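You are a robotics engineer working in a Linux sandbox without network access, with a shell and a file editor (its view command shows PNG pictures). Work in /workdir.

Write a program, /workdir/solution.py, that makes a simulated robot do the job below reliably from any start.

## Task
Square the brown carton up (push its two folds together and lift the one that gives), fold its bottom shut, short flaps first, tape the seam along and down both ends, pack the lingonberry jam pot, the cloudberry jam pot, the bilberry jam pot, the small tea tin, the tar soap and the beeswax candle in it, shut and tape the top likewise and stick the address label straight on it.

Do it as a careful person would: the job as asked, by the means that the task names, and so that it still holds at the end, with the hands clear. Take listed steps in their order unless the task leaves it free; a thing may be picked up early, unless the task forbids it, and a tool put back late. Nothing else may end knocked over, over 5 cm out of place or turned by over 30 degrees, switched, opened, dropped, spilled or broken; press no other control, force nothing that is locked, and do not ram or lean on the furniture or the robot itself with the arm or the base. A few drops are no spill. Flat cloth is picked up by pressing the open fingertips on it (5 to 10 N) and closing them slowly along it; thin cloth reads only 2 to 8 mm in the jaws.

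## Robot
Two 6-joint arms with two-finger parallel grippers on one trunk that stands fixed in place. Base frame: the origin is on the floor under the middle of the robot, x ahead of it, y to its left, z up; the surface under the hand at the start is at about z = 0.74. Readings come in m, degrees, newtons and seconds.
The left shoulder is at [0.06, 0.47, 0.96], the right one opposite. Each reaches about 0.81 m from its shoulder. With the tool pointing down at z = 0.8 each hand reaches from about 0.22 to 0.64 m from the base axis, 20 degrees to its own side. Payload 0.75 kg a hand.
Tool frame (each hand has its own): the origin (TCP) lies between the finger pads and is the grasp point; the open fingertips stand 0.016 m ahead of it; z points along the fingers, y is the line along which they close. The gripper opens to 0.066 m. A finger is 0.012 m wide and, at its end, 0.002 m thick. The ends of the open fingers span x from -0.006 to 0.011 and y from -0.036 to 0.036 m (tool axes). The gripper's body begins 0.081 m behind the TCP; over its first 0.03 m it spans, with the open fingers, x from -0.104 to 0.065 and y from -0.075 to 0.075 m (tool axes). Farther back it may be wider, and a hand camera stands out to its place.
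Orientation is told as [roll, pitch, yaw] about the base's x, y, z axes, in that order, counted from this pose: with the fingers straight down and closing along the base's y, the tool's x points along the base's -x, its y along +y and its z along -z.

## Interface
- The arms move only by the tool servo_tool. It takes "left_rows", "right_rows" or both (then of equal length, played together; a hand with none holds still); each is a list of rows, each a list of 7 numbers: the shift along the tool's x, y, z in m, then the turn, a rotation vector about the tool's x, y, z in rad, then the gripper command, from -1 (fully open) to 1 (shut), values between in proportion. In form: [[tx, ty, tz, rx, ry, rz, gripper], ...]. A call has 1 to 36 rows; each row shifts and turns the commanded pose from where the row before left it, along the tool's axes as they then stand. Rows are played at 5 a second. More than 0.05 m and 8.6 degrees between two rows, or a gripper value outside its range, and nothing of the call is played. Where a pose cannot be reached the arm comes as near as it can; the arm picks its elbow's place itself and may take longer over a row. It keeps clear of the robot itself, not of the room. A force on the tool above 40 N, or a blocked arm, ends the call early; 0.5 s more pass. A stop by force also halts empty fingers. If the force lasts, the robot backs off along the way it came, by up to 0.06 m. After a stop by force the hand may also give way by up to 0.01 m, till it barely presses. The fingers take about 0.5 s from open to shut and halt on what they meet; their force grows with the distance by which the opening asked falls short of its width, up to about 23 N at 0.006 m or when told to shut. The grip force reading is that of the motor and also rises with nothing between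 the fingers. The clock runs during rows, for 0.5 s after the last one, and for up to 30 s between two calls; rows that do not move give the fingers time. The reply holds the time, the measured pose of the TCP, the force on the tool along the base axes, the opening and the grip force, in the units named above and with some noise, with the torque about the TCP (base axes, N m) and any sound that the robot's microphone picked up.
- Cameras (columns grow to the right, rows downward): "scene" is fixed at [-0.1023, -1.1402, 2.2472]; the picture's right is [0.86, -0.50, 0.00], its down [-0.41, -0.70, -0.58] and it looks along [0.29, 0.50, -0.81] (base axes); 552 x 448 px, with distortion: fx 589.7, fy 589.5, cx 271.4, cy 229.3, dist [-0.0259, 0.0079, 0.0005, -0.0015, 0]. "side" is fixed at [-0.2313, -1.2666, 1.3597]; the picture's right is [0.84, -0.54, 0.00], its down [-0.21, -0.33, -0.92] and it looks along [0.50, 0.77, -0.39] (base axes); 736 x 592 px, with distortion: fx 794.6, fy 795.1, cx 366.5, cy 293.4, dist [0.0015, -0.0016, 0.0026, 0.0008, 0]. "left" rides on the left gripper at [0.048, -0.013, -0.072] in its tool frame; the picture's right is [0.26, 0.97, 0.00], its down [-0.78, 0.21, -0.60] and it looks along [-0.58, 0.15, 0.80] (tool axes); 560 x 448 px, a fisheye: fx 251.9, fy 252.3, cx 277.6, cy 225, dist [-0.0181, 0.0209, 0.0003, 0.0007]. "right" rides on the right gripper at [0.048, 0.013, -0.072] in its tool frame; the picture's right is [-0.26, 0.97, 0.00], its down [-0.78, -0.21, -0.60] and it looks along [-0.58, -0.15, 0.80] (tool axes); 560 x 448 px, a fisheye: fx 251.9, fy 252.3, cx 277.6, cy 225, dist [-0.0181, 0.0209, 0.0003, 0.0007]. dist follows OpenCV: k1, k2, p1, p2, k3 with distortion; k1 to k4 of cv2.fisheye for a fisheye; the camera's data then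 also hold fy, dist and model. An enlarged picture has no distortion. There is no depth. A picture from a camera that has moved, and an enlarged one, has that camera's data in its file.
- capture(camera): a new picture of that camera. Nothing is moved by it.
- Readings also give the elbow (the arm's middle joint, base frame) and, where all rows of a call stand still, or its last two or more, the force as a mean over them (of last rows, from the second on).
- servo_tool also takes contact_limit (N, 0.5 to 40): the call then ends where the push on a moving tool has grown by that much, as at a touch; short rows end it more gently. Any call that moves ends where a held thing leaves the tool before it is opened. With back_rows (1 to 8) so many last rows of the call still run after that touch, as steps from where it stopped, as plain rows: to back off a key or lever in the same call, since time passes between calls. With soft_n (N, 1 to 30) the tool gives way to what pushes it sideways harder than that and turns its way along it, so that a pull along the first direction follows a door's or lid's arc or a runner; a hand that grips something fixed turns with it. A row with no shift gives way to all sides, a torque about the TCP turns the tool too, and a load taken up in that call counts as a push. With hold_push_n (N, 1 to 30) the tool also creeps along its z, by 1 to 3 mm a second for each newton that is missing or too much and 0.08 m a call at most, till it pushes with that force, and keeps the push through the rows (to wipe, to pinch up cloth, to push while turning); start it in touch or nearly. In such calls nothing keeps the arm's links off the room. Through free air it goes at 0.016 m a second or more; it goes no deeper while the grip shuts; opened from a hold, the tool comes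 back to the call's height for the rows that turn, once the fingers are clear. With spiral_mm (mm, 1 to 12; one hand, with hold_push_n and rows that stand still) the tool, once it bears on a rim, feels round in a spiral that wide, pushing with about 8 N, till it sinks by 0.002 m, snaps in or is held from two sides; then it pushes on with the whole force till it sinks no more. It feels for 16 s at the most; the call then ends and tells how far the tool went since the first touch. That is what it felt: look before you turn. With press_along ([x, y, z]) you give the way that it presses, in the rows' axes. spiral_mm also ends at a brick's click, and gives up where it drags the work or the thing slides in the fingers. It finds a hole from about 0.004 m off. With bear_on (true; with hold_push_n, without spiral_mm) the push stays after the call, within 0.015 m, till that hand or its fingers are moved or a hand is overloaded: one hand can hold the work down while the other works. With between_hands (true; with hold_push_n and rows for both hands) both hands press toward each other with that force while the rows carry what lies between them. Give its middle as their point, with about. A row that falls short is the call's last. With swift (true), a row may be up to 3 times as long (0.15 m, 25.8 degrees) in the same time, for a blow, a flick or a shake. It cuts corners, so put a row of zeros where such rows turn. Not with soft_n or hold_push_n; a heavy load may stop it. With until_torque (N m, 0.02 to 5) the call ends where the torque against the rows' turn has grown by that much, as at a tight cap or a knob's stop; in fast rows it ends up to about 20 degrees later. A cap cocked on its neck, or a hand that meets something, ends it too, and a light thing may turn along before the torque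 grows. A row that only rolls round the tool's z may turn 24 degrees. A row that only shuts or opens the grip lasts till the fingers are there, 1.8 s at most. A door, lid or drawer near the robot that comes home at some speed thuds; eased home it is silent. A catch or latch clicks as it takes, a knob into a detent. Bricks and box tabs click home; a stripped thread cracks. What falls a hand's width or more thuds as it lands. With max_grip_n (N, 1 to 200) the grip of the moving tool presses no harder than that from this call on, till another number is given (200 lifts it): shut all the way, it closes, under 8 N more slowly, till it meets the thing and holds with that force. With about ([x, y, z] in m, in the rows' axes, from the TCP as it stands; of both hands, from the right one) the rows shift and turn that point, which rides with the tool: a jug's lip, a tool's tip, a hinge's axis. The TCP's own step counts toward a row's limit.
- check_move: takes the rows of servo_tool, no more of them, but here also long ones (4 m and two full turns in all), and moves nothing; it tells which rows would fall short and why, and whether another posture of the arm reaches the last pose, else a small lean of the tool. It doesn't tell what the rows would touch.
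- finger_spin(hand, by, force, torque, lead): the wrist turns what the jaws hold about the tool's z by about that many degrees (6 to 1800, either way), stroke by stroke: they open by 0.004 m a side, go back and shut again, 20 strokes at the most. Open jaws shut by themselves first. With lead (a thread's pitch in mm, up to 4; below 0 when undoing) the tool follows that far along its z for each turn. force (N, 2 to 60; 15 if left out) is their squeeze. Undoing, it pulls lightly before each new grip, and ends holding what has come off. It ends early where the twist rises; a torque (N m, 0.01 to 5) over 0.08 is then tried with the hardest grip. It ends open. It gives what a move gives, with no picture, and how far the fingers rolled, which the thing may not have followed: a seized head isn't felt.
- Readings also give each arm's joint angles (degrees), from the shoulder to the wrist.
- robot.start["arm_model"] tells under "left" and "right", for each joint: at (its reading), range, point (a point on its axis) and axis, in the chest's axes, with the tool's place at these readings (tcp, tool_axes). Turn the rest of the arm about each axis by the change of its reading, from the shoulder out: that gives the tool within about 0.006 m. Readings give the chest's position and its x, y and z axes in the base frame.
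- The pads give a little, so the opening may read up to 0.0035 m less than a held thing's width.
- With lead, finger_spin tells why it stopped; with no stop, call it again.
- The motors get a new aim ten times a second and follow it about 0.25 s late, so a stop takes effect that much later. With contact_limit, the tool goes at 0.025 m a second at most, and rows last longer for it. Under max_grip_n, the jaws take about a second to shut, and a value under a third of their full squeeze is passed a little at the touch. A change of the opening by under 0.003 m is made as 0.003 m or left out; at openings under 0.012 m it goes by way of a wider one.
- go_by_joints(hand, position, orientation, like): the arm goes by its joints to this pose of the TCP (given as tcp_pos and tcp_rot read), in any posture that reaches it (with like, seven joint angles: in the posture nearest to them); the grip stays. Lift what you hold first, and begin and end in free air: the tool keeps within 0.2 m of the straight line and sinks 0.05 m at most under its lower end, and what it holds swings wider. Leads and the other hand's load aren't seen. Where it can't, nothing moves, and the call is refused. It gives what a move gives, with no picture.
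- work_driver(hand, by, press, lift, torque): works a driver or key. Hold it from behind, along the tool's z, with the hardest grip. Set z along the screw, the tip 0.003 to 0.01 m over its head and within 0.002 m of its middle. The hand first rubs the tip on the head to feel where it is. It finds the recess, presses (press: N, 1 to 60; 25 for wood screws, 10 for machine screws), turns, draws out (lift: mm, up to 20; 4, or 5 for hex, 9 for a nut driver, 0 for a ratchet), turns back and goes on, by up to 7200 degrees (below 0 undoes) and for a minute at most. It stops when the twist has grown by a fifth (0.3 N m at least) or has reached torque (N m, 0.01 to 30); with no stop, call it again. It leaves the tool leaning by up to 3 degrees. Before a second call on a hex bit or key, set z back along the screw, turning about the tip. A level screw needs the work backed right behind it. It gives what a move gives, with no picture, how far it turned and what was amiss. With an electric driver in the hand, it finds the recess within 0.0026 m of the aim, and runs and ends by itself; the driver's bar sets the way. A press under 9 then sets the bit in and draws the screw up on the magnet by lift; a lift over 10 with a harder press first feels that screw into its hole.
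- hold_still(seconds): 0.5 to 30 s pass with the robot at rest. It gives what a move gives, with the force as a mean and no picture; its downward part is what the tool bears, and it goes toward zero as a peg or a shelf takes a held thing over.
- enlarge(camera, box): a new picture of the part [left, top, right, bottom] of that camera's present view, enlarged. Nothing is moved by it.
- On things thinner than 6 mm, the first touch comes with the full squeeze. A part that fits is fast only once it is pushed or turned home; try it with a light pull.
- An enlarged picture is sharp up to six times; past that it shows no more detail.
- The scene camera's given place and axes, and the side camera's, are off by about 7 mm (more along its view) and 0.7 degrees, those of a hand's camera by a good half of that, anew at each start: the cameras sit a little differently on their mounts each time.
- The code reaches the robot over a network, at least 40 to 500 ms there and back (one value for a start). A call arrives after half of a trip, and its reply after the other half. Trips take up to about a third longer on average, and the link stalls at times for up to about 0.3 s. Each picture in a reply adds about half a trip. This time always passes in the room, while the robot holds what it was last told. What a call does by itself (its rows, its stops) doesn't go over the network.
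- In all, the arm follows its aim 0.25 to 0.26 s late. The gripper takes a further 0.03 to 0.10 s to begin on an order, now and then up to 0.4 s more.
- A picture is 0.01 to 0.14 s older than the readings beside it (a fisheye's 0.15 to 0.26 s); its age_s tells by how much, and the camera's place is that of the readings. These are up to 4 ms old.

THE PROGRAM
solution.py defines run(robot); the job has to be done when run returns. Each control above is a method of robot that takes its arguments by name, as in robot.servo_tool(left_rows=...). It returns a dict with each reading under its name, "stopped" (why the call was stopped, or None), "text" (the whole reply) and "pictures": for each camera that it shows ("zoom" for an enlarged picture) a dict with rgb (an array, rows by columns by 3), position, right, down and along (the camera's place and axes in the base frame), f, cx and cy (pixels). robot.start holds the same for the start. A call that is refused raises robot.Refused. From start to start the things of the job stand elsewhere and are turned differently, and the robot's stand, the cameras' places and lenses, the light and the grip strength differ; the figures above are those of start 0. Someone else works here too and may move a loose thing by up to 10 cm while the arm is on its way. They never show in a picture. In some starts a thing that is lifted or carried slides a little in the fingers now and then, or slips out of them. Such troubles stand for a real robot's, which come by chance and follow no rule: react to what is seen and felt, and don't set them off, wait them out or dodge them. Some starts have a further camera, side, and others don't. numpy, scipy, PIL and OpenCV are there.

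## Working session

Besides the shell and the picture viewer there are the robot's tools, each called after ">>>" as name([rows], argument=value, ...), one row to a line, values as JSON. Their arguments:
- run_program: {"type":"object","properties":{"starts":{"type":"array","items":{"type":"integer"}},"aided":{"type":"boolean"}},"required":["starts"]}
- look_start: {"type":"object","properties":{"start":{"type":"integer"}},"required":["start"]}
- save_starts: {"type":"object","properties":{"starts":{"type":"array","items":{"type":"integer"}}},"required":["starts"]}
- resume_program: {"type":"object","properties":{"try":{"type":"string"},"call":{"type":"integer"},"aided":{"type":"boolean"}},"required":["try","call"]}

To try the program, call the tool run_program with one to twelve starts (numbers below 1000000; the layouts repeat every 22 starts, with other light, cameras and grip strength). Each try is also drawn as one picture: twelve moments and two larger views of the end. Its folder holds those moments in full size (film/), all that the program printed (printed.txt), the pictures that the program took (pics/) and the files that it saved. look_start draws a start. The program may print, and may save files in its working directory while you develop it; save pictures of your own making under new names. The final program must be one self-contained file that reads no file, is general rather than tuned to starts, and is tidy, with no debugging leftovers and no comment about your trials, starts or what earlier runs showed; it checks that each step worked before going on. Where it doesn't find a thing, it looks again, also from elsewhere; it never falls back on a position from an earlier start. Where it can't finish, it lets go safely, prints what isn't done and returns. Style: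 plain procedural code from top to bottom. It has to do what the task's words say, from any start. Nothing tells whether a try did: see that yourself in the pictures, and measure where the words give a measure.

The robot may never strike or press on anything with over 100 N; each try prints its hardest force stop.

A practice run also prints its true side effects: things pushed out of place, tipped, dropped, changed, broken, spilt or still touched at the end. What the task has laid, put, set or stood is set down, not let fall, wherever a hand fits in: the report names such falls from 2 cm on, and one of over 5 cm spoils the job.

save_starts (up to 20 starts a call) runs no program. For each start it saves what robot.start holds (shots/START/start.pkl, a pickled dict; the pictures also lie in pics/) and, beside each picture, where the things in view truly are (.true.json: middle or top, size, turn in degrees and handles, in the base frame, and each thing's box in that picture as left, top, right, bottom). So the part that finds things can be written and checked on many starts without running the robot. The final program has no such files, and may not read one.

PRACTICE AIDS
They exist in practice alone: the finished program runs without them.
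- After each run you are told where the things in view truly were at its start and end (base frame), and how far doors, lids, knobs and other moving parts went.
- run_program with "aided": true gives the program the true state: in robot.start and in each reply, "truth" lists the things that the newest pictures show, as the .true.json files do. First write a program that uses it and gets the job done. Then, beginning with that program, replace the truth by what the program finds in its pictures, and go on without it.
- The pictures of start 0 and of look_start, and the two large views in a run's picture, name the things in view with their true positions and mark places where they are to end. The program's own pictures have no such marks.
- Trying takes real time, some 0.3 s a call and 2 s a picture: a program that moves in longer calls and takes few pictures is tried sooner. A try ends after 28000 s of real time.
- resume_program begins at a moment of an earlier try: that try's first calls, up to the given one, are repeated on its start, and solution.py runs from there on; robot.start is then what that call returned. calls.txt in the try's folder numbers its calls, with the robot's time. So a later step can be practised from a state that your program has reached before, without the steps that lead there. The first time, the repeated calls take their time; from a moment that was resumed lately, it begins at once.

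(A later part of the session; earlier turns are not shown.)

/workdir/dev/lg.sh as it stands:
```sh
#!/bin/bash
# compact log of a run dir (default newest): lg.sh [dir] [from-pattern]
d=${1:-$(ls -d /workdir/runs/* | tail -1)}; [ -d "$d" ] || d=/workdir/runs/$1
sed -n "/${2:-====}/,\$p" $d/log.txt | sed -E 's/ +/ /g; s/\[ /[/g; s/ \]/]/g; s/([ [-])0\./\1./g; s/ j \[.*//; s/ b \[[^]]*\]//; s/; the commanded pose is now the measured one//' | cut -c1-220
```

>>> run_program(starts=[84,87,88,89,90,91,93,94,95,96], aided=true)

```text
start 84: the program ran to its end; ended at 926 s after 516 calls; force stops 0; side effects: parcel lingonberry was dropped, not set down; picture: runs/101_start84/film.png
truly, at the start (base frame, m): brown carton middle [0.5, -0.125, 0.742], turned -90.0 degrees; lingonberry jam pot middle [0.42, 0.288, 0.771], turned 4.0 degrees; brown carton inside top [0.458, -0.125, 0.818], turned -90.0 degrees; cloudberry jam pot middle [0.563, 0.017, 0.771], turned -25.0 degrees; bilberry jam pot middle [0.456, 0.163, 0.771], turned 16.0 degrees; small tea tin middle [0.453, 0.034, 0.774], turned 106.0 degrees; tar soap middle [0.547, 0.107, 0.753], turned 64.0 degrees; beeswax candle middle [0.331, 0.109, 0.769], turned 136.0 degrees; address label middle [0.655, 0.13, 0.815], turned -90.0 degrees; brown carton left bottom flap middle [0.418, -0.095, 0.748], turned to 0.0 degrees (shut 90.0, open 0.0); brown carton front bottom flap middle [0.414, -0.125, 0.742], turned to 0.0 degrees (shut 90.0, open 0.0); brown carton back bottom flap middle [0.414, -0.275, 0.751], turned to 0.0 degrees (shut 90.0, open 0.0); brown carton left wall middle [0.5, -0.095, 0.748], turned to 2.0 degrees (shut 90.0, open 0.0); brown carton right bottom flap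 middle [0.417, -0.305, 0.744], turned to -0.0 degrees (shut 90.0, open 0.0); brown carton back wall middle [0.5, -0.275, 0.751], turned to 178.0 degrees (shut 90.0, open 0.0); brown carton right wall middle [0.5, -0.305, 0.744], turned to 2.0 degrees (shut 90.0, open 0.0)
truly, at the end (base frame, m): brown carton middle [0.423, -0.193, 0.79], turned -4.0 degrees; lingonberry jam pot middle [0.573, -0.067, 0.764], turned -145.0 degrees; brown carton inside top [0.418, -0.27, 0.748], turned -4.0 degrees; cloudberry jam pot middle [0.543, -0.733, 0.771], turned -40.0 degrees; bilberry jam pot middle [0.526, 0.28, 0.771], turned 31.0 degrees; small tea tin middle [0.603, -0.651, 0.774], turned 92.0 degrees; tar soap middle [0.556, 0.368, 0.753], turned 65.0 degrees; beeswax candle middle [0.476, -0.661, 0.769], turned 136.0 degrees; address label middle [0.655, 0.13, 0.815], turned -90.0 degrees; brown carton back top flap middle [0.419, -0.345, 0.876], turned to 1.7 degrees (shut 90.0, open 0.0); brown carton left top flap middle [0.315, -0.263, 0.872], turned to 0.4 degrees (shut 90.0, open 0.0); brown carton back wall middle [0.419, -0.347, 0.79], turned to 92.5 degrees (shut 90.0, open 0.0); brown carton right top flap middle [0.528, -0.277, 0.872], turned to -0.1 degrees (shut 90.0, open 0.0); brown carton front top flap middle [0.423, -0.193, 0.876], turned to -0.3 degrees (shut 90.0, open 0.0); brown carton left wall middle [0.314, -0.263, 0.79], turned to 87.5 degrees (shut 90.0, open 0.0); red tape gun middle [0.53, -0.546, 0.769], turned 13.0 degrees
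truly, parts that move: brown carton left bottom flap turns from 90 (shut) to 0 (open) degrees: 0 at the start, 0 to 106.5 on the way, 89.9 at the end; brown carton front bottom flap turns from 90 (shut) to 0 (open) degrees: 0 at the start, -1.4 to 90.3 on the way, 90.2 at the end; brown carton back bottom flap turns from 90 (shut) to 0 (open) degrees: 0 at the start, -6.7 to 90.3 on the way, 90.2 at the end; brown carton left wall turns from 90 (shut) to 0 (open) degrees: 2 at the start, 2 to 102.5 on the way, 87.5 at the end; brown carton right bottom flap turns from 90 (shut) to 0 (open) degrees: -0 at the start, -0.1 to 108.4 on the way, 89.9 at the end; brown carton back wall turns from 90 (shut) to 0 (open) degrees: 178 at the start, 45 to 178 on the way, 92.5 at the end; brown carton right wall turns from 90 (shut) to 0 (open) degrees: 2 at the start, 2 to 135 on the way, 87.5 at the end; brown carton right top flap turns from 90 (shut) to 0 (open) degrees: -0 at the start, -0.1 to -0 on the way, -0.1 at the end
GAVE UP pack the lingonberry jam pot is not packed

start 87: the program ran to its end; ended at 1563 s after 828 calls; force stops 0; side effects: none; picture: runs/101_start87/film.png
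truly, at the start (base frame, m): brown carton middle [0.454, -0.323, 0.742], turned -95.0 degrees; lingonberry jam pot middle [0.546, -0.152, 0.771], turned -154.0 degrees; brown carton inside top [0.412, -0.319, 0.818], turned -95.0 degrees; cloudberry jam pot middle [0.313, -0.023, 0.771], turned 111.0 degrees; bilberry jam pot middle [0.513, 0.088, 0.771], turned -77.0 degrees; small tea tin middle [0.339, 0.143, 0.774], turned 101.0 degrees; tar soap middle [0.44, -0.041, 0.753], turned 4.0 degrees; beeswax candle middle [0.473, -0.118, 0.769], turned 84.0 degrees; address label middle [0.588, -0.028, 0.815], turned -88.0 degrees; label feeder middle [0.614, -0.027, 0.777], turned -88.0 degrees; brown carton left bottom flap middle [0.374, -0.285, 0.748], turned to 0.0 degrees (shut 90.0, open 0.0); brown carton front bottom flap middle [0.368, -0.315, 0.742], turned to 0.0 degrees (shut 90.0, open 0.0); brown carton left wall middle [0.456, -0.293, 0.748], turned to 2.0 degrees (shut 90.0, open 0.0); brown carton back bottom flap middle [0.355, -0.464, 0.751], turned to 0.0 degrees (shut 90.0, open 0.0); brown carton back wall middle [0.441, -0.472, 0.751], turned to 178.0 degrees (shut 90.0, open 0.0); brown carton right bottom flap middle [0.356, -0.495, 0.744], turned to -0.0 degrees (shut 90.0, open 0.0)
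truly, at the end (base frame, m): brown carton middle [0.37, -0.189, 0.79], turned 1.0 degrees; lingonberry jam pot middle [0.439, -0.297, 0.779], turned 46.0 degrees; brown carton inside top [0.371, -0.266, 0.748], turned 1.0 degrees; cloudberry jam pot middle [0.3, -0.301, 0.779], turned -9.0 degrees; bilberry jam pot middle [0.446, -0.237, 0.779], turned -8.0 degrees; small tea tin middle [0.294, -0.236, 0.781], turned -43.0 degrees; tar soap middle [0.369, -0.236, 0.756], turned 91.0 degrees; beeswax candle middle [0.372, -0.299, 0.772], turned 55.0 degrees; address label middle [0.373, -0.264, 0.84], turned -89.0 degrees; brown carton back top flap middle [0.378, -0.304, 0.838], turned to 90.3 degrees (shut 90.0, open 0.0); brown carton back wall middle [0.379, -0.342, 0.79], turned to 92.5 degrees (shut 90.0, open 0.0); brown carton left top flap middle [0.305, -0.265, 0.834], turned to 90.0 degrees (shut 90.0, open 0.0); brown carton right top flap middle [0.443, -0.266, 0.834], turned to 90.0 degrees (shut 90.0, open 0.0); brown carton front top flap middle [0.37, -0.227, 0.838], turned to 90.3 degrees (shut 90.0, open 0.0); brown carton left wall middle [0.267, -0.268, 0.79], turned to 87.5 degrees (shut 90.0, open 0.0); brown carton back bottom flap middle [0.378, -0.304, 0.742], turned to 90.0 degrees (shut 90.0, open 0.0)
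truly, parts that move: brown carton left bottom flap turns from 90 (shut) to 0 (open) degrees: 0 at the start, 0 to 107.5 on the way, 89.7 at the end; brown carton front bottom flap turns from 90 (shut) to 0 (open) degrees: 0 at the start, -1.5 to 90.3 on the way, 90 at the end; brown carton left wall turns from 90 (shut) to 0 (open) degrees: 2 at the start, 2 to 101.9 on the way, 87.5 at the end; brown carton back bottom flap turns from 90 (shut) to 0 (open) degrees: 0 at the start, -5.2 to 90.3 on the way, 90 at the end; brown carton back wall turns from 90 (shut) to 0 (open) degrees: 178 at the start, 45 to 178 on the way, 92.5 at the end; brown carton right bottom flap turns from 90 (shut) to 0 (open) degrees: -0 at the start, -0 to 109.5 on the way, 89.7 at the end; brown carton right wall turns from 90 (shut) to 0 (open) degrees: 2 at the start, 2 to 135 on the way, 87.5 at the end; brown carton back top flap turns from 90 (shut) to 0 (open) degrees: 0 at the start, -5.9 to 90.3 on the way, 90.3 at the end

start 88: the program ran to its end; ended at 1499 s after 802 calls; force stops 0; side effects: none; picture: runs/101_start88/film.png
truly, at the start (base frame, m): brown carton middle [0.508, -0.404, 0.742], turned -84.0 degrees; lingonberry jam pot middle [0.489, -0.036, 0.771], turned 61.0 degrees; brown carton inside top [0.466, -0.408, 0.818], turned -84.0 degrees; cloudberry jam pot middle [0.441, 0.078, 0.771], turned 95.0 degrees; bilberry jam pot middle [0.554, -0.177, 0.771], turned 4.0 degrees; small tea tin middle [0.429, -0.203, 0.774], turned 118.0 degrees; tar soap middle [0.326, 0.109, 0.753], turned 143.0 degrees; beeswax candle middle [0.387, -0.046, 0.769], turned 60.0 degrees; address label middle [0.599, -0.046, 0.815], turned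 -94.0 degrees; brown carton left bottom flap middle [0.423, -0.382, 0.748], turned to 0.0 degrees (shut 90.0, open 0.0); brown carton front bottom flap middle [0.422, -0.413, 0.742], turned to 0.0 degrees (shut 90.0, open 0.0); brown carton left wall middle [0.505, -0.374, 0.748], turned to 2.0 degrees (shut 90.0, open 0.0); brown carton back bottom flap middle [0.437, -0.562, 0.751], turned to 0.0 degrees (shut 90.0, open 0.0); brown carton left top flap middle [0.587, -0.366, 0.748], turned to 0.0 degrees (shut 90.0, open 0.0); brown carton front top flap middle [0.594, -0.395, 0.742], turned to 0.0 degrees (shut 90.0, open 0.0); brown carton back wall middle [0.523, -0.553, 0.751], turned to 178.0 degrees (shut 90.0, open 0.0)
truly, at the end (base frame, m): brown carton middle [0.382, -0.186, 0.79], turned 1.0 degrees; lingonberry jam pot middle [0.452, -0.294, 0.779], turned 12.0 degrees; brown carton inside top [0.383, -0.262, 0.748], turned 1.0 degrees; cloudberry jam pot middle [0.317, -0.295, 0.779], turned -22.0 degrees; bilberry jam pot middle [0.455, -0.23, 0.779], turned -160.0 degrees; small tea tin middle [0.311, -0.228, 0.781], turned 26.0 degrees; tar soap middle [0.386, -0.23, 0.756], turned 90.0 degrees; beeswax candle middle [0.386, -0.29, 0.772], turned 122.0 degrees; address label middle [0.388, -0.264, 0.84], turned -90.0 degrees; brown carton back top flap middle [0.39, -0.301, 0.838], turned to 90.3 degrees (shut 90.0, open 0.0); brown carton back wall middle [0.391, -0.339, 0.79], turned to 92.5 degrees (shut 90.0, open 0.0); brown carton left top flap middle [0.318, -0.262, 0.834], turned to 89.9 degrees (shut 90.0, open 0.0); brown carton right top flap middle [0.455, -0.263, 0.834], turned to 90.0 degrees (shut 90.0, open 0.0); brown carton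 front top flap middle [0.383, -0.224, 0.838], turned to 90.2 degrees (shut 90.0, open 0.0); brown carton left wall middle [0.28, -0.264, 0.79], turned to 87.5 degrees (shut 90.0, open 0.0); brown carton back bottom flap middle [0.39, -0.301, 0.742], turned to 90.0 degrees (shut 90.0, open 0.0)
truly, parts that move: brown carton left bottom flap turns from 90 (shut) to 0 (open) degrees: 0 at the start, 0 to 106.6 on the way, 89.7 at the end; brown carton front bottom flap turns from 90 (shut) to 0 (open) degrees: 0 at the start, 0 to 90.3 on the way, 90 at the end; brown carton left wall turns from 90 (shut) to 0 (open) degrees: 2 at the start, 2 to 135 on the way, 87.5 at the end; brown carton back bottom flap turns from 90 (shut) to 0 (open) degrees: 0 at the start, -4.8 to 90.3 on the way, 90 at the end; brown carton left top flap turns from 90 (shut) to 0 (open) degrees: 0 at the start, 0 to 106.7 on the way, 89.9 at the end; brown carton front top flap turns from 90 (shut) to 0 (open) degrees: 0 at the start, -6.8 to 90.3 on the way, 90.2 at the end; brown carton back wall turns from 90 (shut) to 0 (open) degrees: 178 at the start, 45 to 178 on the way, 92.5 at the end; brown carton right bottom flap turns from 90 (shut) to 0 (open) degrees: -0 at the start, -0 to 109.3 on the way, 89.7 at the end

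start 89: the program ran to its end; ended at 1478 s after 760 calls; force stops 0; side effects: none; picture: runs/101_start89/film.png
truly, at the start (base frame, m): brown carton middle [0.45, -0.275, 0.742], turned -90.0 degrees; lingonberry jam pot middle [0.496, -0.118, 0.771], turned -61.0 degrees; brown carton inside top [0.408, -0.275, 0.818], turned -90.0 degrees; cloudberry jam pot middle [0.36, 0.163, 0.771], turned -85.0 degrees; bilberry jam pot middle [0.488, 0.052, 0.771], turned -6.0 degrees; small tea tin middle [0.408, -0.104, 0.774], turned 112.0 degrees; tar soap middle [0.363, 0.079, 0.753], turned 65.0 degrees; beeswax candle middle [0.442, -0.015, 0.769], turned 81.0 degrees; address label middle [0.605, -0.02, 0.815], turned -90.0 degrees; brown carton left bottom flap middle [0.367, -0.245, 0.748], turned to 0.0 degrees (shut 90.0, open 0.0); brown carton front bottom flap middle [0.364, -0.275, 0.742], turned to 0.0 degrees (shut 90.0, open 0.0); brown carton left wall middle [0.45, -0.245, 0.748], turned to 2.0 degrees (shut 90.0, open 0.0); label feeder middle [0.631, -0.02, 0.777], turned -90.0 degrees; brown carton back bottom flap middle [0.363, -0.425, 0.751], turned to 0.0 degrees (shut 90.0, open 0.0); brown carton left top flap middle [0.532, -0.245, 0.748], turned to 0.0 degrees (shut 90.0, open 0.0); brown carton front top flap middle [0.536, -0.275, 0.742], turned to 0.0 degrees (shut 90.0, open 0.0)
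truly, at the end (base frame, m): brown carton middle [0.364, -0.188, 0.79], turned 0.0 degrees; lingonberry jam pot middle [0.433, -0.293, 0.779], turned -122.0 degrees; brown carton inside top [0.364, -0.264, 0.748], turned 0.0 degrees; cloudberry jam pot middle [0.295, -0.296, 0.779], turned 150.0 degrees; bilberry jam pot middle [0.43, -0.227, 0.779], turned 129.0 degrees; small tea tin middle [0.285, -0.23, 0.781], turned -99.0 degrees; tar soap middle [0.36, -0.231, 0.756], turned -89.0 degrees; beeswax candle middle [0.364, -0.297, 0.772], turned -42.0 degrees; address label middle [0.366, -0.254, 0.84], turned -91.0 degrees; brown carton back top flap middle [0.371, -0.303, 0.838], turned to 90.3 degrees (shut 90.0, open 0.0); brown carton back wall middle [0.371, -0.341, 0.79], turned to 92.6 degrees (shut 90.0, open 0.0); brown carton left top flap middle [0.299, -0.263, 0.834], turned to 90.0 degrees (shut 90.0, open 0.0); brown carton right top flap middle [0.436, -0.266, 0.834], turned to 90.0 degrees (shut 90.0, open 0.0); brown carton front top flap middle [0.364, -0.226, 0.838], turned to 90.3 degrees (shut 90.0, open 0.0); brown carton left wall middle [0.261, -0.265, 0.79], turned to 87.4 degrees (shut 90.0, open 0.0); brown carton back bottom flap middle [0.371, -0.303, 0.742], turned to 90.0 degrees (shut 90.0, open 0.0)
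truly, parts that move: brown carton left bottom flap turns from 90 (shut) to 0 (open) degrees: 0 at the start, 0 to 109.4 on the way, 89.7 at the end; brown carton front bottom flap turns from 90 (shut) to 0 (open) degrees: 0 at the start, -1 to 90.3 on the way, 90 at the end; brown carton left wall turns from 90 (shut) to 0 (open) degrees: 2 at the start, 2 to 102.8 on the way, 87.4 at the end; brown carton back bottom flap turns from 90 (shut) to 0 (open) degrees: 0 at the start, -7.1 to 90.3 on the way, 90 at the end; brown carton left top flap turns from 90 (shut) to 0 (open) degrees: 0 at the start, 0 to 108.9 on the way, 90 at the end; brown carton front top flap turns from 90 (shut) to 0 (open) degrees: 0 at the start, -8 to 90.3 on the way, 90.3 at the end; brown carton right bottom flap turns from 90 (shut) to 0 (open) degrees: -0 at the start, -0 to 110.9 on the way, 89.7 at the end; brown carton back wall turns from 90 (shut) to 0 (open) degrees: 178 at the start, 45 to 178 on the way, 92.6 at the end

start 90: the program ran to its end; ended at 1764 s after 897 calls; force stops 1, the hardest at 40 N; side effects: parcel label is still touched; picture: runs/101_start90/film.png
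truly, at the start (base frame, m): brown carton middle [0.341, -0.328, 0.742], turned -5.0 degrees; lingonberry jam pot middle [0.535, -0.13, 0.771], turned -99.0 degrees; brown carton inside top [0.337, -0.37, 0.818], turned -5.0 degrees; cloudberry jam pot middle [0.344, -0.113, 0.771], turned -146.0 degrees; bilberry jam pot middle [0.382, -0.026, 0.771], turned -110.0 degrees; small tea tin middle [0.3, 0.042, 0.774], turned 50.0 degrees; tar soap middle [0.398, 0.157, 0.753], turned 53.0 degrees; beeswax candle middle [0.415, 0.076, 0.769], turned -7.0 degrees; address label middle [0.51, -0.022, 0.815], turned -89.0 degrees; label feeder middle [0.536, -0.021, 0.777], turned -89.0 degrees; brown carton left bottom flap middle [0.304, -0.408, 0.748], turned to 0.0 degrees (shut 90.0, open 0.0); brown carton front bottom flap middle [0.334, -0.414, 0.742], turned to 0.0 degrees (shut 90.0, open 0.0); brown carton left top flap middle [0.317, -0.243, 0.748], turned to 0.0 degrees (shut 90.0, open 0.0); brown carton front top flap middle [0.348, -0.242, 0.742], turned to 0.0 degrees (shut 90.0, open 0.0); brown carton back bottom flap middle [0.483, -0.426, 0.751], turned to 0.0 degrees (shut 90.0, open 0.0); brown carton left wall middle [0.311, -0.325, 0.748], turned to 2.0 degrees (shut 90.0, open 0.0)
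truly, at the end (base frame, m): brown carton middle [0.336, -0.04, 0.79], turned -6.0 degrees; lingonberry jam pot middle [0.391, -0.159, 0.779], turned 54.0 degrees; brown carton inside top [0.328, -0.117, 0.748], turned -6.0 degrees; cloudberry jam pot middle [0.252, -0.142, 0.779], turned 40.0 degrees; bilberry jam pot middle [0.402, -0.093, 0.779], turned -88.0 degrees; small tea tin middle [0.262, -0.072, 0.781], turned 115.0 degrees; tar soap middle [0.334, -0.086, 0.756], turned 83.0 degrees; beeswax candle middle [0.327, -0.153, 0.772], turned -73.0 degrees; address label middle [0.153, -0.052, 0.832], turned -98.0 degrees; red tape gun middle [0.455, -0.599, 0.769], turned 16.0 degrees; brown carton back top flap middle [0.329, -0.163, 0.861], turned to 52.8 degrees (shut 90.0, open 0.0); brown carton back wall middle [0.326, -0.194, 0.79], turned to 92.5 degrees (shut 90.0, open 0.0); brown carton right top flap middle [0.399, -0.126, 0.835], turned to 88.8 degrees (shut 90.0, open 0.0); brown carton left top flap middle [0.263, -0.108, 0.835], turned to 88.8 degrees (shut 90.0, open 0.0); brown carton front top flap middle [0.333, -0.071, 0.861], turned to 52.9 degrees (shut 90.0, open 0.0); carton leaflet middle [0.719, -0.353, 0.873], turned -94.0 degrees
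truly, parts that move: brown carton left bottom flap turns from 90 (shut) to 0 (open) degrees: 0 at the start, -0.6 to 108.8 on the way, 89.7 at the end; brown carton front bottom flap turns from 90 (shut) to 0 (open) degrees: 0 at the start, -0.6 to 90.3 on the way, 90 at the end; brown carton left top flap turns from 90 (shut) to 0 (open) degrees: 0 at the start, 0 to 106.7 on the way, 88.8 at the end; brown carton front top flap turns from 90 (shut) to 0 (open) degrees: 0 at the start, -7.8 to 90.3 on the way, 52.9 at the end; brown carton back bottom flap turns from 90 (shut) to 0 (open) degrees: 0 at the start, -6.9 to 90.3 on the way, 90 at the end; brown carton left wall turns from 90 (shut) to 0 (open) degrees: 2 at the start, 2 to 99.2 on the way, 87.5 at the end; brown carton right bottom flap turns from 90 (shut) to 0 (open) degrees: -0 at the start, -0.1 to 113 on the way, 89.7 at the end; brown carton back wall turns from 90 (shut) to 0 (open) degrees: 178 at the start, 46 to 178 on the way, 92.5 at the end
GAVE UP tape_seam the tape does not take on an end wall

start 91: the program ran to its end; ended at 1625 s after 746 calls; force stops 2, the hardest at 40 N; side effects: none; picture: runs/101_start91/film.png
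truly, at the start (base frame, m): brown carton middle [0.45, -0.275, 0.742], turned -90.0 degrees; lingonberry jam pot middle [0.488, 0.156, 0.771], turned -55.0 degrees; brown carton inside top [0.408, -0.275, 0.818], turned -90.0 degrees; cloudberry jam pot middle [0.369, -0.004, 0.771], turned 160.0 degrees; bilberry jam pot middle [0.458, -0.093, 0.771], turned 82.0 degrees; small tea tin middle [0.301, -0.117, 0.774], turned 110.0 degrees; tar soap middle [0.607, -0.183, 0.753], turned 92.0 degrees; beeswax candle middle [0.289, 0.017, 0.769], turned -17.0 degrees; address label middle [0.605, -0.02, 0.815], turned -90.0 degrees; brown carton back wall middle [0.45, -0.425, 0.751], turned to 178.0 degrees (shut 90.0, open 0.0); brown carton back bottom flap middle [0.363, -0.425, 0.751], turned to 0.0 degrees (shut 90.0, open 0.0); brown carton right wall middle [0.45, -0.455, 0.744], turned to 2.0 degrees (shut 90.0, open 0.0); brown carton back top flap middle [0.536, -0.425, 0.751], turned to 0.0 degrees (shut 90.0, open 0.0); brown carton right bottom flap middle [0.367, -0.455, 0.744], turned to -0.0 degrees (shut 90.0, open 0.0); brown carton left wall middle [0.45, -0.245, 0.748], turned to 2.0 degrees (shut 90.0, open 0.0); brown carton front bottom flap middle [0.364, -0.275, 0.742], turned to 0.0 degrees (shut 90.0, open 0.0)
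truly, at the end (base frame, m): brown carton middle [0.38, -0.187, 0.79], turned 1.0 degrees; lingonberry jam pot middle [0.449, -0.295, 0.779], turned -167.0 degrees; brown carton inside top [0.381, -0.264, 0.748], turned 1.0 degrees; cloudberry jam pot middle [0.314, -0.295, 0.779], turned 42.0 degrees; bilberry jam pot middle [0.452, -0.23, 0.779], turned -142.0 degrees; small tea tin middle [0.306, -0.231, 0.781], turned -136.0 degrees; tar soap middle [0.382, -0.23, 0.756], turned 91.0 degrees; beeswax candle middle [0.383, -0.291, 0.772], turned -79.0 degrees; address label middle [0.381, -0.259, 0.84], turned -89.0 degrees; brown carton back top flap middle [0.388, -0.302, 0.838], turned to 90.3 degrees (shut 90.0, open 0.0); brown carton back wall middle [0.389, -0.34, 0.79], turned to 92.5 degrees (shut 90.0, open 0.0); brown carton left top flap middle [0.315, -0.263, 0.834], turned to 90.0 degrees (shut 90.0, open 0.0); brown carton right top flap middle [0.453, -0.264, 0.834], turned to 90.0 degrees (shut 90.0, open 0.0); brown carton front top flap middle [0.38, -0.225, 0.838], turned to 90.2 degrees (shut 90.0, open 0.0); brown carton left wall middle [0.277, -0.265, 0.79], turned to 87.5 degrees (shut 90.0, open 0.0); brown carton back bottom flap middle [0.388, -0.302, 0.742], turned to 90.0 degrees (shut 90.0, open 0.0)
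truly, parts that move: brown carton back wall turns from 90 (shut) to 0 (open) degrees: 178 at the start, 46.5 to 178 on the way, 92.5 at the end; brown carton back bottom flap turns from 90 (shut) to 0 (open) degrees: 0 at the start, -5.6 to 90.3 on the way, 90 at the end; brown carton right wall turns from 90 (shut) to 0 (open) degrees: 2 at the start, 2 to 133.5 on the way, 87.5 at the end; brown carton back top flap turns from 90 (shut) to 0 (open) degrees: 0 at the start, -6.7 to 90.3 on the way, 90.3 at the end; brown carton right bottom flap turns from 90 (shut) to 0 (open) degrees: -0 at the start, -0 to 111.4 on the way, 89.7 at the end; brown carton left wall turns from 90 (shut) to 0 (open) degrees: 2 at the start, 2 to 98.6 on the way, 87.5 at the end; brown carton front bottom flap turns from 90 (shut) to 0 (open) degrees: 0 at the start, -0.7 to 90.3 on the way, 90 at the end; brown carton right top flap turns from 90 (shut) to 0 (open) degrees: -0 at the start, -0 to 105.9 on the way, 90 at the end

start 93: the program ran to its end; ended at 1448 s after 769 calls; force stops 1, the hardest at 40 N; side effects: none; picture: runs/101_start93/film.png
truly, at the start (base frame, m): brown carton middle [0.456, -0.353, 0.742], turned -82.0 degrees; lingonberry jam pot middle [0.462, -0.162, 0.771], turned -124.0 degrees; brown carton inside top [0.414, -0.359, 0.818], turned -82.0 degrees; cloudberry jam pot middle [0.561, -0.165, 0.771], turned -90.0 degrees; bilberry jam pot middle [0.244, -0.092, 0.771], turned -14.0 degrees; small tea tin middle [0.365, -0.082, 0.774], turned -54.0 degrees; tar soap middle [0.44, -0.055, 0.753], turned 93.0 degrees; beeswax candle middle [0.272, -0.015, 0.769], turned -156.0 degrees; address label middle [0.544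, -0.024, 0.815], turned -70.0 degrees; brown carton back bottom flap middle [0.39, -0.513, 0.751], turned to 0.0 degrees (shut 90.0, open 0.0); brown carton front bottom flap middle [0.37, -0.365, 0.742], turned to 0.0 degrees (shut 90.0, open 0.0); brown carton left bottom flap middle [0.37, -0.334, 0.748], turned to 0.0 degrees (shut 90.0, open 0.0); label feeder middle [0.568, -0.015, 0.777], turned -70.0 degrees; brown carton right bottom flap middle [0.398, -0.542, 0.744], turned to -0.0 degrees (shut 90.0, open 0.0); brown carton back wall middle [0.475, -0.502, 0.751], turned to 178.0 degrees (shut 90.0, open 0.0); brown carton left wall middle [0.452, -0.323, 0.748], turned to 2.0 degrees (shut 90.0, open 0.0)
truly, at the end (base frame, m): brown carton middle [0.335, -0.189, 0.79], turned 1.0 degrees; lingonberry jam pot middle [0.408, -0.298, 0.779], turned 158.0 degrees; brown carton inside top [0.337, -0.266, 0.748], turned 1.0 degrees; cloudberry jam pot middle [0.268, -0.3, 0.779], turned 123.0 degrees; bilberry jam pot middle [0.406, -0.221, 0.779], turned 15.0 degrees; small tea tin middle [0.263, -0.23, 0.781], turned 35.0 degrees; tar soap middle [0.337, -0.232, 0.756], turned -89.0 degrees; beeswax candle middle [0.336, -0.295, 0.772], turned -125.0 degrees; address label middle [0.335, -0.263, 0.84], turned -89.0 degrees; brown carton back top flap middle [0.345, -0.304, 0.838], turned to 90.3 degrees (shut 90.0, open 0.0); brown carton back wall middle [0.345, -0.342, 0.79], turned to 92.5 degrees (shut 90.0, open 0.0); brown carton right top flap middle [0.409, -0.265, 0.834], turned to 90.0 degrees (shut 90.0, open 0.0); brown carton left top flap middle [0.272, -0.266, 0.834], turned to 90.0 degrees (shut 90.0, open 0.0); brown carton front top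 flap middle [0.336, -0.227, 0.838], turned to 90.3 degrees (shut 90.0, open 0.0); brown carton right wall middle [0.447, -0.263, 0.79], turned to 87.5 degrees (shut 90.0, open 0.0); brown carton back bottom flap middle [0.345, -0.304, 0.742], turned to 90.0 degrees (shut 90.0, open 0.0)
truly, parts that move: brown carton back bottom flap turns from 90 (shut) to 0 (open) degrees: 0 at the start, -6 to 90.3 on the way, 90 at the end; brown carton front bottom flap turns from 90 (shut) to 0 (open) degrees: 0 at the start, -2.8 to 90.3 on the way, 90 at the end; brown carton left bottom flap turns from 90 (shut) to 0 (open) degrees: 0 at the start, 0 to 106.6 on the way, 89.7 at the end; brown carton right bottom flap turns from 90 (shut) to 0 (open) degrees: -0 at the start, -0 to 109.2 on the way, 89.7 at the end; brown carton back wall turns from 90 (shut) to 0 (open) degrees: 178 at the start, 46.6 to 178 on the way, 92.5 at the end; brown carton left wall turns from 90 (shut) to 0 (open) degrees: 2 at the start, 2 to 97.3 on the way, 87.5 at the end; brown carton right wall turns from 90 (shut) to 0 (open) degrees: 2 at the start, 2 to 133.4 on the way, 87.5 at the end; brown carton right top flap turns from 90 (shut) to 0 (open) degrees: -0 at the start, -0.1 to 103.8 on the way, 90 at the end

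start 94: the program ran to its end; ended at 1412 s after 792 calls; force stops 0; side effects: none; picture: runs/101_start94/film.png
truly, at the start (base frame, m): brown carton middle [0.454, -0.194, 0.742], turned -81.0 degrees; lingonberry jam pot middle [0.519, 0.018, 0.771], turned 106.0 degrees; brown carton inside top [0.412, -0.201, 0.818], turned -81.0 degrees; cloudberry jam pot middle [0.662, 0.246, 0.771], turned 95.0 degrees; bilberry jam pot middle [0.448, 0.33, 0.771], turned 3.0 degrees; small tea tin middle [0.493, 0.252, 0.774], turned -31.0 degrees; tar soap middle [0.501, 0.158, 0.753], turned 158.0 degrees; beeswax candle middle [0.319, 0.101, 0.769], turned 174.0 degrees; address label middle [0.601, 0.139, 0.815], turned -101.0 degrees; brown carton left bottom flap middle [0.367, -0.177, 0.748], turned to 0.0 degrees (shut 90.0, open 0.0); brown carton front bottom flap middle [0.368, -0.208, 0.742], turned to 0.0 degrees (shut 90.0, open 0.0); brown carton left wall middle [0.449, -0.165, 0.748], turned to 2.0 degrees (shut 90.0, open 0.0); brown carton left top flap middle [0.53, -0.152, 0.748], turned to 0.0 degrees (shut 90.0, open 0.0); brown carton front top flap middle [0.539, -0.181, 0.742], turned to 0.0 degrees (shut 90.0, open 0.0); brown carton back bottom flap middle [0.392, -0.356, 0.751], turned to 0.0 degrees (shut 90.0, open 0.0); brown carton back wall middle [0.477, -0.342, 0.751], turned to 178.0 degrees (shut 90.0, open 0.0)
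truly, at the end (base frame, m): brown carton middle [0.404, -0.024, 0.79], turned -7.0 degrees; lingonberry jam pot middle [0.456, -0.144, 0.779], turned 71.0 degrees; brown carton inside top [0.394, -0.1, 0.748], turned -7.0 degrees; cloudberry jam pot middle [0.318, -0.125, 0.779], turned -100.0 degrees; bilberry jam pot middle [0.466, -0.075, 0.779], turned 39.0 degrees; small tea tin middle [0.326, -0.054, 0.781], turned 3.0 degrees; tar soap middle [0.398, -0.069, 0.756], turned 82.0 degrees; beeswax candle middle [0.39, -0.134, 0.772], turned 164.0 degrees; address label middle [0.397, -0.099, 0.84], turned -97.0 degrees; red tape gun middle [0.519, -0.541, 0.769], turned 19.0 degrees; brown carton back wall middle [0.39, -0.177, 0.79], turned to 92.6 degrees (shut 90.0, open 0.0); brown carton back top flap middle [0.395, -0.139, 0.838], turned to 90.3 degrees (shut 90.0, open 0.0); label feeder middle [0.627, 0.134, 0.777], turned -101.0 degrees; brown carton right top flap middle [0.465, -0.111, 0.834], turned to 90.0 degrees (shut 90.0, open 0.0); brown carton front top flap middle [0.399, -0.062, 0.838], turned to 90.2 degrees (shut 90.0, open 0.0); brown carton left top flap middle [0.329, -0.09, 0.834], turned to 90.0 degrees (shut 90.0, open 0.0)
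truly, parts that move: brown carton left bottom flap turns from 90 (shut) to 0 (open) degrees: 0 at the start, 0 to 104.2 on the way, 89.7 at the end; brown carton front bottom flap turns from 90 (shut) to 0 (open) degrees: 0 at the start, -1.4 to 90.3 on the way, 90 at the end; brown carton left wall turns from 90 (shut) to 0 (open) degrees: 2 at the start, 2 to 100.5 on the way, 87.4 at the end; brown carton left top flap turns from 90 (shut) to 0 (open) degrees: 0 at the start, 0 to 107.3 on the way, 90 at the end; brown carton front top flap turns from 90 (shut) to 0 (open) degrees: 0 at the start, -8.4 to 90.3 on the way, 90.2 at the end; brown carton back bottom flap turns from 90 (shut) to 0 (open) degrees: 0 at the start, -7.8 to 90.3 on the way, 90 at the end; brown carton back wall turns from 90 (shut) to 0 (open) degrees: 178 at the start, 45 to 178 on the way, 92.6 at the end; brown carton right bottom flap turns from 90 (shut) to 0 (open) degrees: -0 at the start, -0 to 108.6 on the way, 89.7 at the end

start 95: the program ran to its end; ended at 1741 s after 814 calls; force stops 0; side effects: none; picture: runs/101_start95/film.png
truly, at the start (base frame, m): brown carton middle [0.395, -0.415, 0.742], turned -92.0 degrees; lingonberry jam pot middle [0.465, -0.197, 0.771], turned 5.0 degrees; brown carton inside top [0.353, -0.414, 0.818], turned -92.0 degrees; cloudberry jam pot middle [0.6, -0.277, 0.771], turned -68.0 degrees; bilberry jam pot middle [0.453, 0.089, 0.771], turned -16.0 degrees; small tea tin middle [0.267, -0.016, 0.774], turned 75.0 degrees; tar soap middle [0.348, -0.15, 0.753], turned 77.0 degrees; beeswax candle middle [0.365, -0.012, 0.769], turned -91.0 degrees; address label middle [0.582, -0.067, 0.815], turned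 -108.0 degrees; label feeder middle [0.607, -0.075, 0.777], turned -108.0 degrees; brown carton left bottom flap middle [0.314, -0.382, 0.748], turned to 0.0 degrees (shut 90.0, open 0.0); brown carton front bottom flap middle [0.308, -0.412, 0.742], turned to 0.0 degrees (shut 90.0, open 0.0); brown carton left wall middle [0.396, -0.385, 0.748], turned to 2.0 degrees (shut 90.0, open 0.0); brown carton back bottom flap middle [0.302, -0.562, 0.751], turned to 0.0 degrees (shut 90.0, open 0.0); brown carton back wall middle [0.388, -0.565, 0.751], turned to 178.0 degrees (shut 90.0, open 0.0); brown carton left top flap middle [0.478, -0.389, 0.748], turned to 0.0 degrees (shut 90.0, open 0.0)
truly, at the end (base frame, m): brown carton middle [0.372, -0.187, 0.79], turned 1.0 degrees; lingonberry jam pot middle [0.437, -0.297, 0.779], turned 15.0 degrees; brown carton inside top [0.373, -0.264, 0.748], turned 1.0 degrees; cloudberry jam pot middle [0.31, -0.299, 0.779], turned -99.0 degrees; bilberry jam pot middle [0.441, -0.233, 0.779], turned -9.0 degrees; small tea tin middle [0.3, -0.227, 0.781], turned 104.0 degrees; tar soap middle [0.373, -0.232, 0.756], turned -90.0 degrees; beeswax candle middle [0.376, -0.301, 0.772], turned -153.0 degrees; address label middle [0.372, -0.268, 0.84], turned -90.0 degrees; brown carton back top flap middle [0.379, -0.302, 0.838], turned to 90.3 degrees (shut 90.0, open 0.0); brown carton back wall middle [0.38, -0.341, 0.79], turned to 92.5 degrees (shut 90.0, open 0.0); brown carton left top flap middle [0.307, -0.263, 0.834], turned to 90.0 degrees (shut 90.0, open 0.0); brown carton right top flap middle [0.444, -0.265, 0.834], turned to 90.0 degrees (shut 90.0, open 0.0); brown carton front top flap middle [0.372, -0.225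, 0.838], turned to 90.3 degrees (shut 90.0, open 0.0); brown carton left wall middle [0.269, -0.265, 0.79], turned to 87.5 degrees (shut 90.0, open 0.0); brown carton back bottom flap middle [0.379, -0.302, 0.742], turned to 90.0 degrees (shut 90.0, open 0.0)
truly, parts that move: brown carton left bottom flap turns from 90 (shut) to 0 (open) degrees: 0 at the start, 0 to 107.7 on the way, 89.7 at the end; brown carton front bottom flap turns from 90 (shut) to 0 (open) degrees: 0 at the start, -2.1 to 90.3 on the way, 90 at the end; brown carton left wall turns from 90 (shut) to 0 (open) degrees: 2 at the start, 2 to 135 on the way, 87.5 at the end; brown carton back bottom flap turns from 90 (shut) to 0 (open) degrees: 0 at the start, -8.1 to 90.3 on the way, 90 at the end; brown carton back wall turns from 90 (shut) to 0 (open) degrees: 178 at the start, 45 to 178 on the way, 92.5 at the end; brown carton left top flap turns from 90 (shut) to 0 (open) degrees: 0 at the start, 0 to 106.9 on the way, 90 at the end; brown carton front top flap turns from 90 (shut) to 0 (open) degrees: 0 at the start, -7.9 to 90.3 on the way, 90.3 at the end; brown carton back top flap turns from 90 (shut) to 0 (open) degrees: 0 at the start, -6.8 to 90.3 on the way, 90.3 at the end

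start 96: the program ran to its end; ended at 1340 s after 766 calls; force stops 1, the hardest at 40 N; side effects: none; picture: runs/101_start96/film.png
truly, at the start (base frame, m): lingonberry jam pot middle [0.513, 0.073, 0.771], turned -123.0 degrees; brown carton inside top [0.443, -0.351, 0.818], turned -88.0 degrees; cloudberry jam pot middle [0.487, -0.115, 0.771], turned 52.0 degrees; bilberry jam pot middle [0.356, 0.177, 0.771], turned 168.0 degrees; small tea tin middle [0.507, -0.029, 0.774], turned -132.0 degrees; tar soap middle [0.381, 0.001, 0.753], turned 27.0 degrees; beeswax candle middle [0.397, -0.099, 0.769], turned -47.0 degrees; address label middle [0.605, -0.02, 0.815], turned -90.0 degrees; brown carton left bottom flap middle [0.401, -0.322, 0.748], turned to 0.0 degrees (shut 90.0, open 0.0); brown carton front bottom flap middle [0.399, -0.353, 0.742], turned to 0.0 degrees (shut 90.0, open 0.0); brown carton back bottom flap middle [0.404, -0.502, 0.751], turned to 0.0 degrees (shut 90.0, open 0.0); brown carton left wall middle [0.484, -0.319, 0.748], turned to 2.0 degrees (shut 90.0, open 0.0); brown carton right bottom flap middle [0.41, -0.532, 0.744], turned to -0.0 degrees (shut 90.0, open 0.0); brown carton back wall middle [0.491, -0.499, 0.751], turned to 178.0 degrees (shut 90.0, open 0.0); brown carton left top flap middle [0.566, -0.316, 0.748], turned to 0.0 degrees (shut 90.0, open 0.0); brown carton right wall middle [0.492, -0.529, 0.744], turned to 2.0 degrees (shut 90.0, open 0.0)
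truly, at the end (base frame, m): brown carton middle [0.365, -0.189, 0.79], turned 1.0 degrees; lingonberry jam pot middle [0.436, -0.296, 0.779], turned 107.0 degrees; brown carton inside top [0.366, -0.265, 0.748], turned 1.0 degrees; cloudberry jam pot middle [0.3, -0.299, 0.779], turned -47.0 degrees; bilberry jam pot middle [0.436, -0.232, 0.779], turned -117.0 degrees; small tea tin middle [0.287, -0.235, 0.781], turned -57.0 degrees; tar soap middle [0.367, -0.233, 0.756], turned 91.0 degrees; beeswax candle middle [0.368, -0.299, 0.772], turned -93.0 degrees; address label middle [0.359, -0.262, 0.84], turned -90.0 degrees; brown carton back top flap middle [0.373, -0.304, 0.838], turned to 90.3 degrees (shut 90.0, open 0.0); brown carton back wall middle [0.374, -0.342, 0.79], turned to 92.5 degrees (shut 90.0, open 0.0); brown carton left top flap middle [0.3, -0.265, 0.834], turned to 90.0 degrees (shut 90.0, open 0.0); brown carton right top flap middle [0.438, -0.266, 0.834], turned to 90.0 degrees (shut 90.0, open 0.0); brown carton front top flap middle [0.365, -0.227, 0.838], turned to 90.3 degrees (shut 90.0, open 0.0); brown carton left wall middle [0.262, -0.267, 0.79], turned to 87.5 degrees (shut 90.0, open 0.0); brown carton back bottom flap middle [0.373, -0.304, 0.742], turned to 90.0 degrees (shut 90.0, open 0.0)
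truly, parts that move: brown carton left bottom flap turns from 90 (shut) to 0 (open) degrees: 0 at the start, 0 to 104.6 on the way, 89.7 at the end; brown carton front bottom flap turns from 90 (shut) to 0 (open) degrees: 0 at the start, -0.8 to 90.3 on the way, 90 at the end; brown carton back bottom flap turns from 90 (shut) to 0 (open) degrees: 0 at the start, -6.7 to 90.3 on the way, 90 at the end; brown carton left wall turns from 90 (shut) to 0 (open) degrees: 2 at the start, 2 to 96.7 on the way, 87.5 at the end; brown carton right bottom flap turns from 90 (shut) to 0 (open) degrees: -0 at the start, -1.2 to 110.1 on the way, 89.7 at the end; brown carton back wall turns from 90 (shut) to 0 (open) degrees: 178 at the start, 45 to 178 on the way, 92.5 at the end; brown carton left top flap turns from 90 (shut) to 0 (open) degrees: 0 at the start, 0 to 108.8 on the way, 90 at the end; brown carton right wall turns from 90 (shut) to 0 (open) degrees: 2 at the start, 2 to 135 on the way, 87.5 at the end
```

```bash
cd /workdir; grep -c . /tmp/stress.txt; grep "GAVE" /tmp/stress.txt | cut -c1-420; bash dev/lg.sh 101_start84 '==== *pack' | grep -v "look_round\|park:" | cut -c1-150 | head -60
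```

```text
139
s1 GAVE UP pack the lingonberry jam pot is not packed
s1 9 cpu 4 M3 P1 | GAVE state {'tar ': ([0.638, -0.507], -75), 'ling': ([0.651, -0.038], -7), 'clou': ([0.453, -0.697], -255), 'bilb': ([0.52, 0.234], 0), 'smal': ([0.46, 0.306], 8), 'bees': ([0.353, -0.677], 30)} set() | GAVE UP the lingonberry jam pot is not packed | ==== end 204 t394 00:30:16
s1 GAVE UP pack the tar soap is not packed
s1 13 cpu 7 M8 P2 | GAVE state {'tar ': ([0.613, -0.921], -25), 'bees': ([0.402, -1.055], -27)} set() | GAVE UP the tar soap is not packed | ==== end 344 t680 00:31:11
s2 GAVE UP pack the cloudberry jam pot is not packed
s2 18 cpu 6 M5 P1 | GAVE state {'tar ': ([0.401, 0.386], 38), 'clou': ([0.619, -0.014], 22), 'bilb': ([0.558, 0.328], -150), 'smal': ([0.573, -0.662], 45), 'bees': ([0.468, -0.667], 60)} set() | GAVE UP the cloudberry jam pot is not packed | ==== end 251 t492 00:38:22 | NEAR cloud l nudge -22
s3 GAVE UP pack the tar soap is not packed
s3 3 cpu 4 M6 P1 | GAVE state {'tar ': ([0.641, -0.176], -60), 'bees': ([0.428, -0.817], -60)} {'small tea tin'} | GAVE UP the tar soap is not packed | ==== end 290 t591 00:39:03
s3 GAVE UP pack the cloudberry jam pot is not packed
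s3 18 cpu 8 M5 P1 | GAVE state {'tar ': ([0.533, 0.373], 30), 'clou': ([0.658, 0.007], 41), 'bilb': ([0.56, 0.237], -85), 'smal': ([0.603, -0.657], 45), 'bees': ([0.453, -0.667], 60)} set() | GAVE UP the cloudberry jam pot is not packed | ==== end 244 t476 00:41:07
s4 GAVE UP pack the lingonberry jam pot is not packed
s4 11 cpu 5 M4 P1 | GAVE state {'tar ': ([0.507, 0.277], -86), 'ling': ([0.611, 0.049], 1), 'clou': ([0.358, -0.602], 45), 'bilb': ([0.388, 0.373], -105), 'smal': ([0.408, 0.268], 30), 'bees': ([0.463, -0.627], -255)} set() | GAVE UP the lingonberry jam pot is not packed | ==== end 216 t415 00:45:09 | NEAR small l roll_box 2
s6 GAVE UP pack the small tea tin is not packed
s6 15 cpu 5 M6 P2 | GAVE state {'tar ': ([0.528, 0.107], -60), 'smal': ([0.419, -1.022], 57), 'bees': ([0.308, -0.668], -90)} {'small tea tin'} | GAVE UP the small tea tin is not packed | ==== end 306 t605 00:52:47
==== pack 399 t737 00:50:00
[400] t742 T slide_box:2207 r p [.405 -.176 .966] e [-2 -2 -6] [-1 1 0] F [-7 -7 -4] gap 66
[401] t744 slide_box:2208 r p [.408 -.174 .94] e [0 0 -2] [-1 0 0] F [1 1 3] gap 66
[402] t746 slide_box:2210 r p [.405 -.175 .84] e [-2 -1 -2] [0 0 0] F [-1 -1 4] gap 66
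[403] t749 slide_box:2212 r p [.405 -.175 .84] e [-2 -1 -2] [0 0 0] F [-4 -3 4] gap 2
[404] t752 slide_box:2213 r p [.414 -.32 .84] e [-3 6 -2] [1 0 1] F [7 5 6] gap 3
[405] t753 slide_box:2215 r p [.415 -.322 .84] e [-2 5 -2] [1 0 1] F [2 4 4] gap 3
[406] t755 slide_box:2216 r p [.417 -.329 .84] e [0 -3 -2] [0 0 0] F [1 1 2] gap 40
[407] t757 lift_off:1409 r p [.415 -.331 .96] e [-2 -4 -12] [-1 2 0] F [1 1 -6] gap 40
[408] t759 T look_at:905 l p [.273 -.096 1.084] e [-4 1 -11] [2 1 0] F [-3 13 -4] gap 66
[410] t760 travel:306 r p [.415 -.33 .961] e [-2 -4 -11] [-1 2 0] F [3 2 -3] gap 66
[411] t762 T look_at:905 r p [.297 -.365 1.119] e [2 1 -3] [0 1 0] F [4 3 4] gap 66
 box [.416 -.243 .333 92.766 3.223 .731 1.355 5.383] .96
 ERR find_box -3,+3,+0.3 tilt 90 f1/-0 n5/0 l1/-0 r3/2 at [.416 -.243] 0 cpu 4
[415] t771 T pick_up:1145 l p [.396 .285 .956] e [-1 1 -2] [0 1 0] F [1 -1 4] gap 66
[416] t772 pick_up:1146 l p [.405 .287 .876] e [-2 0 -2] [0 0 0] F [1 -2 3] gap 66
 good lingonberry jam pot [.419 .29 .] .85
 ERR find_good ling -1,+2 cpu 0
[418] t774 pick_up:1153 l p [.412 .288 .826] e [-2 -1 -3] [0 0 0] F [1 0 4] gap 66
[419] t775 pick_up:1155 l p [.418 .291 .79] e [-2 1 1] [0 0 0] F [0 0 4] gap 66
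[420] t777 pick_up:1156 l p [.419 .292 .79] e [-1 1 1] [0 0 0] F [-1 -1 6] gap 47
[421] t779 carry:1168 l p [.413 .295 .829] e [-5 5 -1] [1 2 0] F [0 0 -10] gap 47
[422] t782 carry:1170 l p [.398 -.008 .814] e [0 4 4] [1 0 0] F [-7 11 0] gap 47
[423] t784 shift_good:1190 l p [.399 -.013 .792] e [1 -1 3] [0 0 0] F [-1 3 2] gap 47
[424] t786 back_off:1133 l p [.398 -.014 .792] e [0 -1 3] [0 0 0] F [-6 7 2] gap 66
[425] t787 back_off:1134 l p [.391 -.003 .862] e [2 1 -16] [1 1 0] F [2 -2 -5] gap 66
 good lingonberry jam pot [.401 -.013 -45.] .84
 ERR find_good ling +0,+2 cpu 0
[427] t789 back_off:1136 l p [.386 . .941] e [4 -3 -17] [1 1 0] F [1 -3 -4] gap 66
[429] t793 T pick_up:1145 r p [.388 -.031 .96] e [-4 -2 -9] [-1 1 0] F [-8 -10 -2] gap 66
[430] t794 pick_up:1146 r p [.396 -.022 .886] e [-1 -1 -4] [-1 0 0] F [0 2 4] gap 66
 good lingonberry jam pot [.401 -.015 -45.] .78
 ERR find_good ling +0,+0 cpu 0
[432] t796 pick_up:1153 r p [.397 -.02 .837] e [-2 -2 -3] [-1 0 0] F [0 2 3] gap 66
[433] t798 pick_up:1155 r p [.401 -.016 .798] e [0 -1 -2] [0 0 0] F [0 0 4] gap 66
[434] t800 pick_up:1156 r p [.401 -.015 .798] e [0 -1 -2] [0 0 0] F [-4 -6 5] gap 47
[435] t801 carry:1168 r p [.396 -.022 .815] e [-5 -7 -15] [-2 1 0] F [0 1 -8] gap 47
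[436] !! ['stopped in row 5 (right hand): the held thing left the tool']
[436] t803 carry:1170 r p [.394 -.024 .937] e [0 0 0] [0 0 0] F [6 6 3] gap 0
[437] t806 carry:1178 r p [.394 -.025 .937] e [0 -1 0] [0 0 0] F [-4 -7 -2] gap 66
[438] t808 carry:1179 r p [.396 -.023 .973] e [-1 0 -13] [-1 1 0] F [2 1 -4] gap 66
[439] t809 back_off:1133 r p [.396 -.022 .974] e [-1 0 -12] [-1 1 0] F [2 3 -5] gap 66
[440] t811 back_off:1134 r p [.397 -.021 .898] e [0 1 8] [0 0 0] F [0 2 4] gap 66
 good lingonberry jam pot [.434 -.048 -45.] .33
 ERR find_good ling -57,+34 TILT 90 cpu 0
[442] t813 back_off:1136 r p [.391 -.031 .956] e [-1 -1 -13] [-1 1 0] F [1 3 -5] gap 66
 supports {'tar so': .9, 'lingon': .49, 'cloudb': .75, 'bilber': .87, 'small ': .79, 'beeswa': .76}
 toppled? lingonberry jam pot .05 .6924241307453725 [.458 -.049 156.708] .6888207423624737
 toppled? cloudberry jam pot .05 .46006622761300225 [.547 -.735 111.538] .6537981048158
 toppled? cloudberry jam pot .13 .4537843616887222 [.547 -.735 111.538] .6537981048158
 toppled? cloudberry jam pot .3 .4537843616887222 [.547 -.735 111.538] .6537981048158
 ERR find_goods tar +1,+1,+0.1 | clou +0,+2 | bilb +2,+1 | smal +2,+2 | bees +1,+2 | ling +0,-0 TILT 90 cpu 24
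 detour right (0, .06)
[473] t870 travel:316 r p [.417 -.032 .928] e [-3 0 -7] [-1 1 0] F [2 3 3] gap 66
[473] t870 T pick_up:1145 r p [.417 -.032 .928] e [-3 0 -7] [-1 1 0] F [2 3 3] gap 66
[474] t871 pick_up:1146 r p [.435 -.043 .853] e [-3 -2 -5] [0 1 0] F [1 1 4] gap 66
 good lingonberry jam pot [.46 -.051 156.441] .69
 ERR find_good ling +2,-2 TILT 90 cpu 0
[476] t873 pick_up:1153 r p [.449 -.049 .804] e [-3 -2 -5] [0 0 0] F [0 0 3] gap 66
[477] t874 pick_up:1155 r p [.457 -.052 .765] e [-4 -1 -5] [-1 0 0] F [-6 -10 4] gap 66
```

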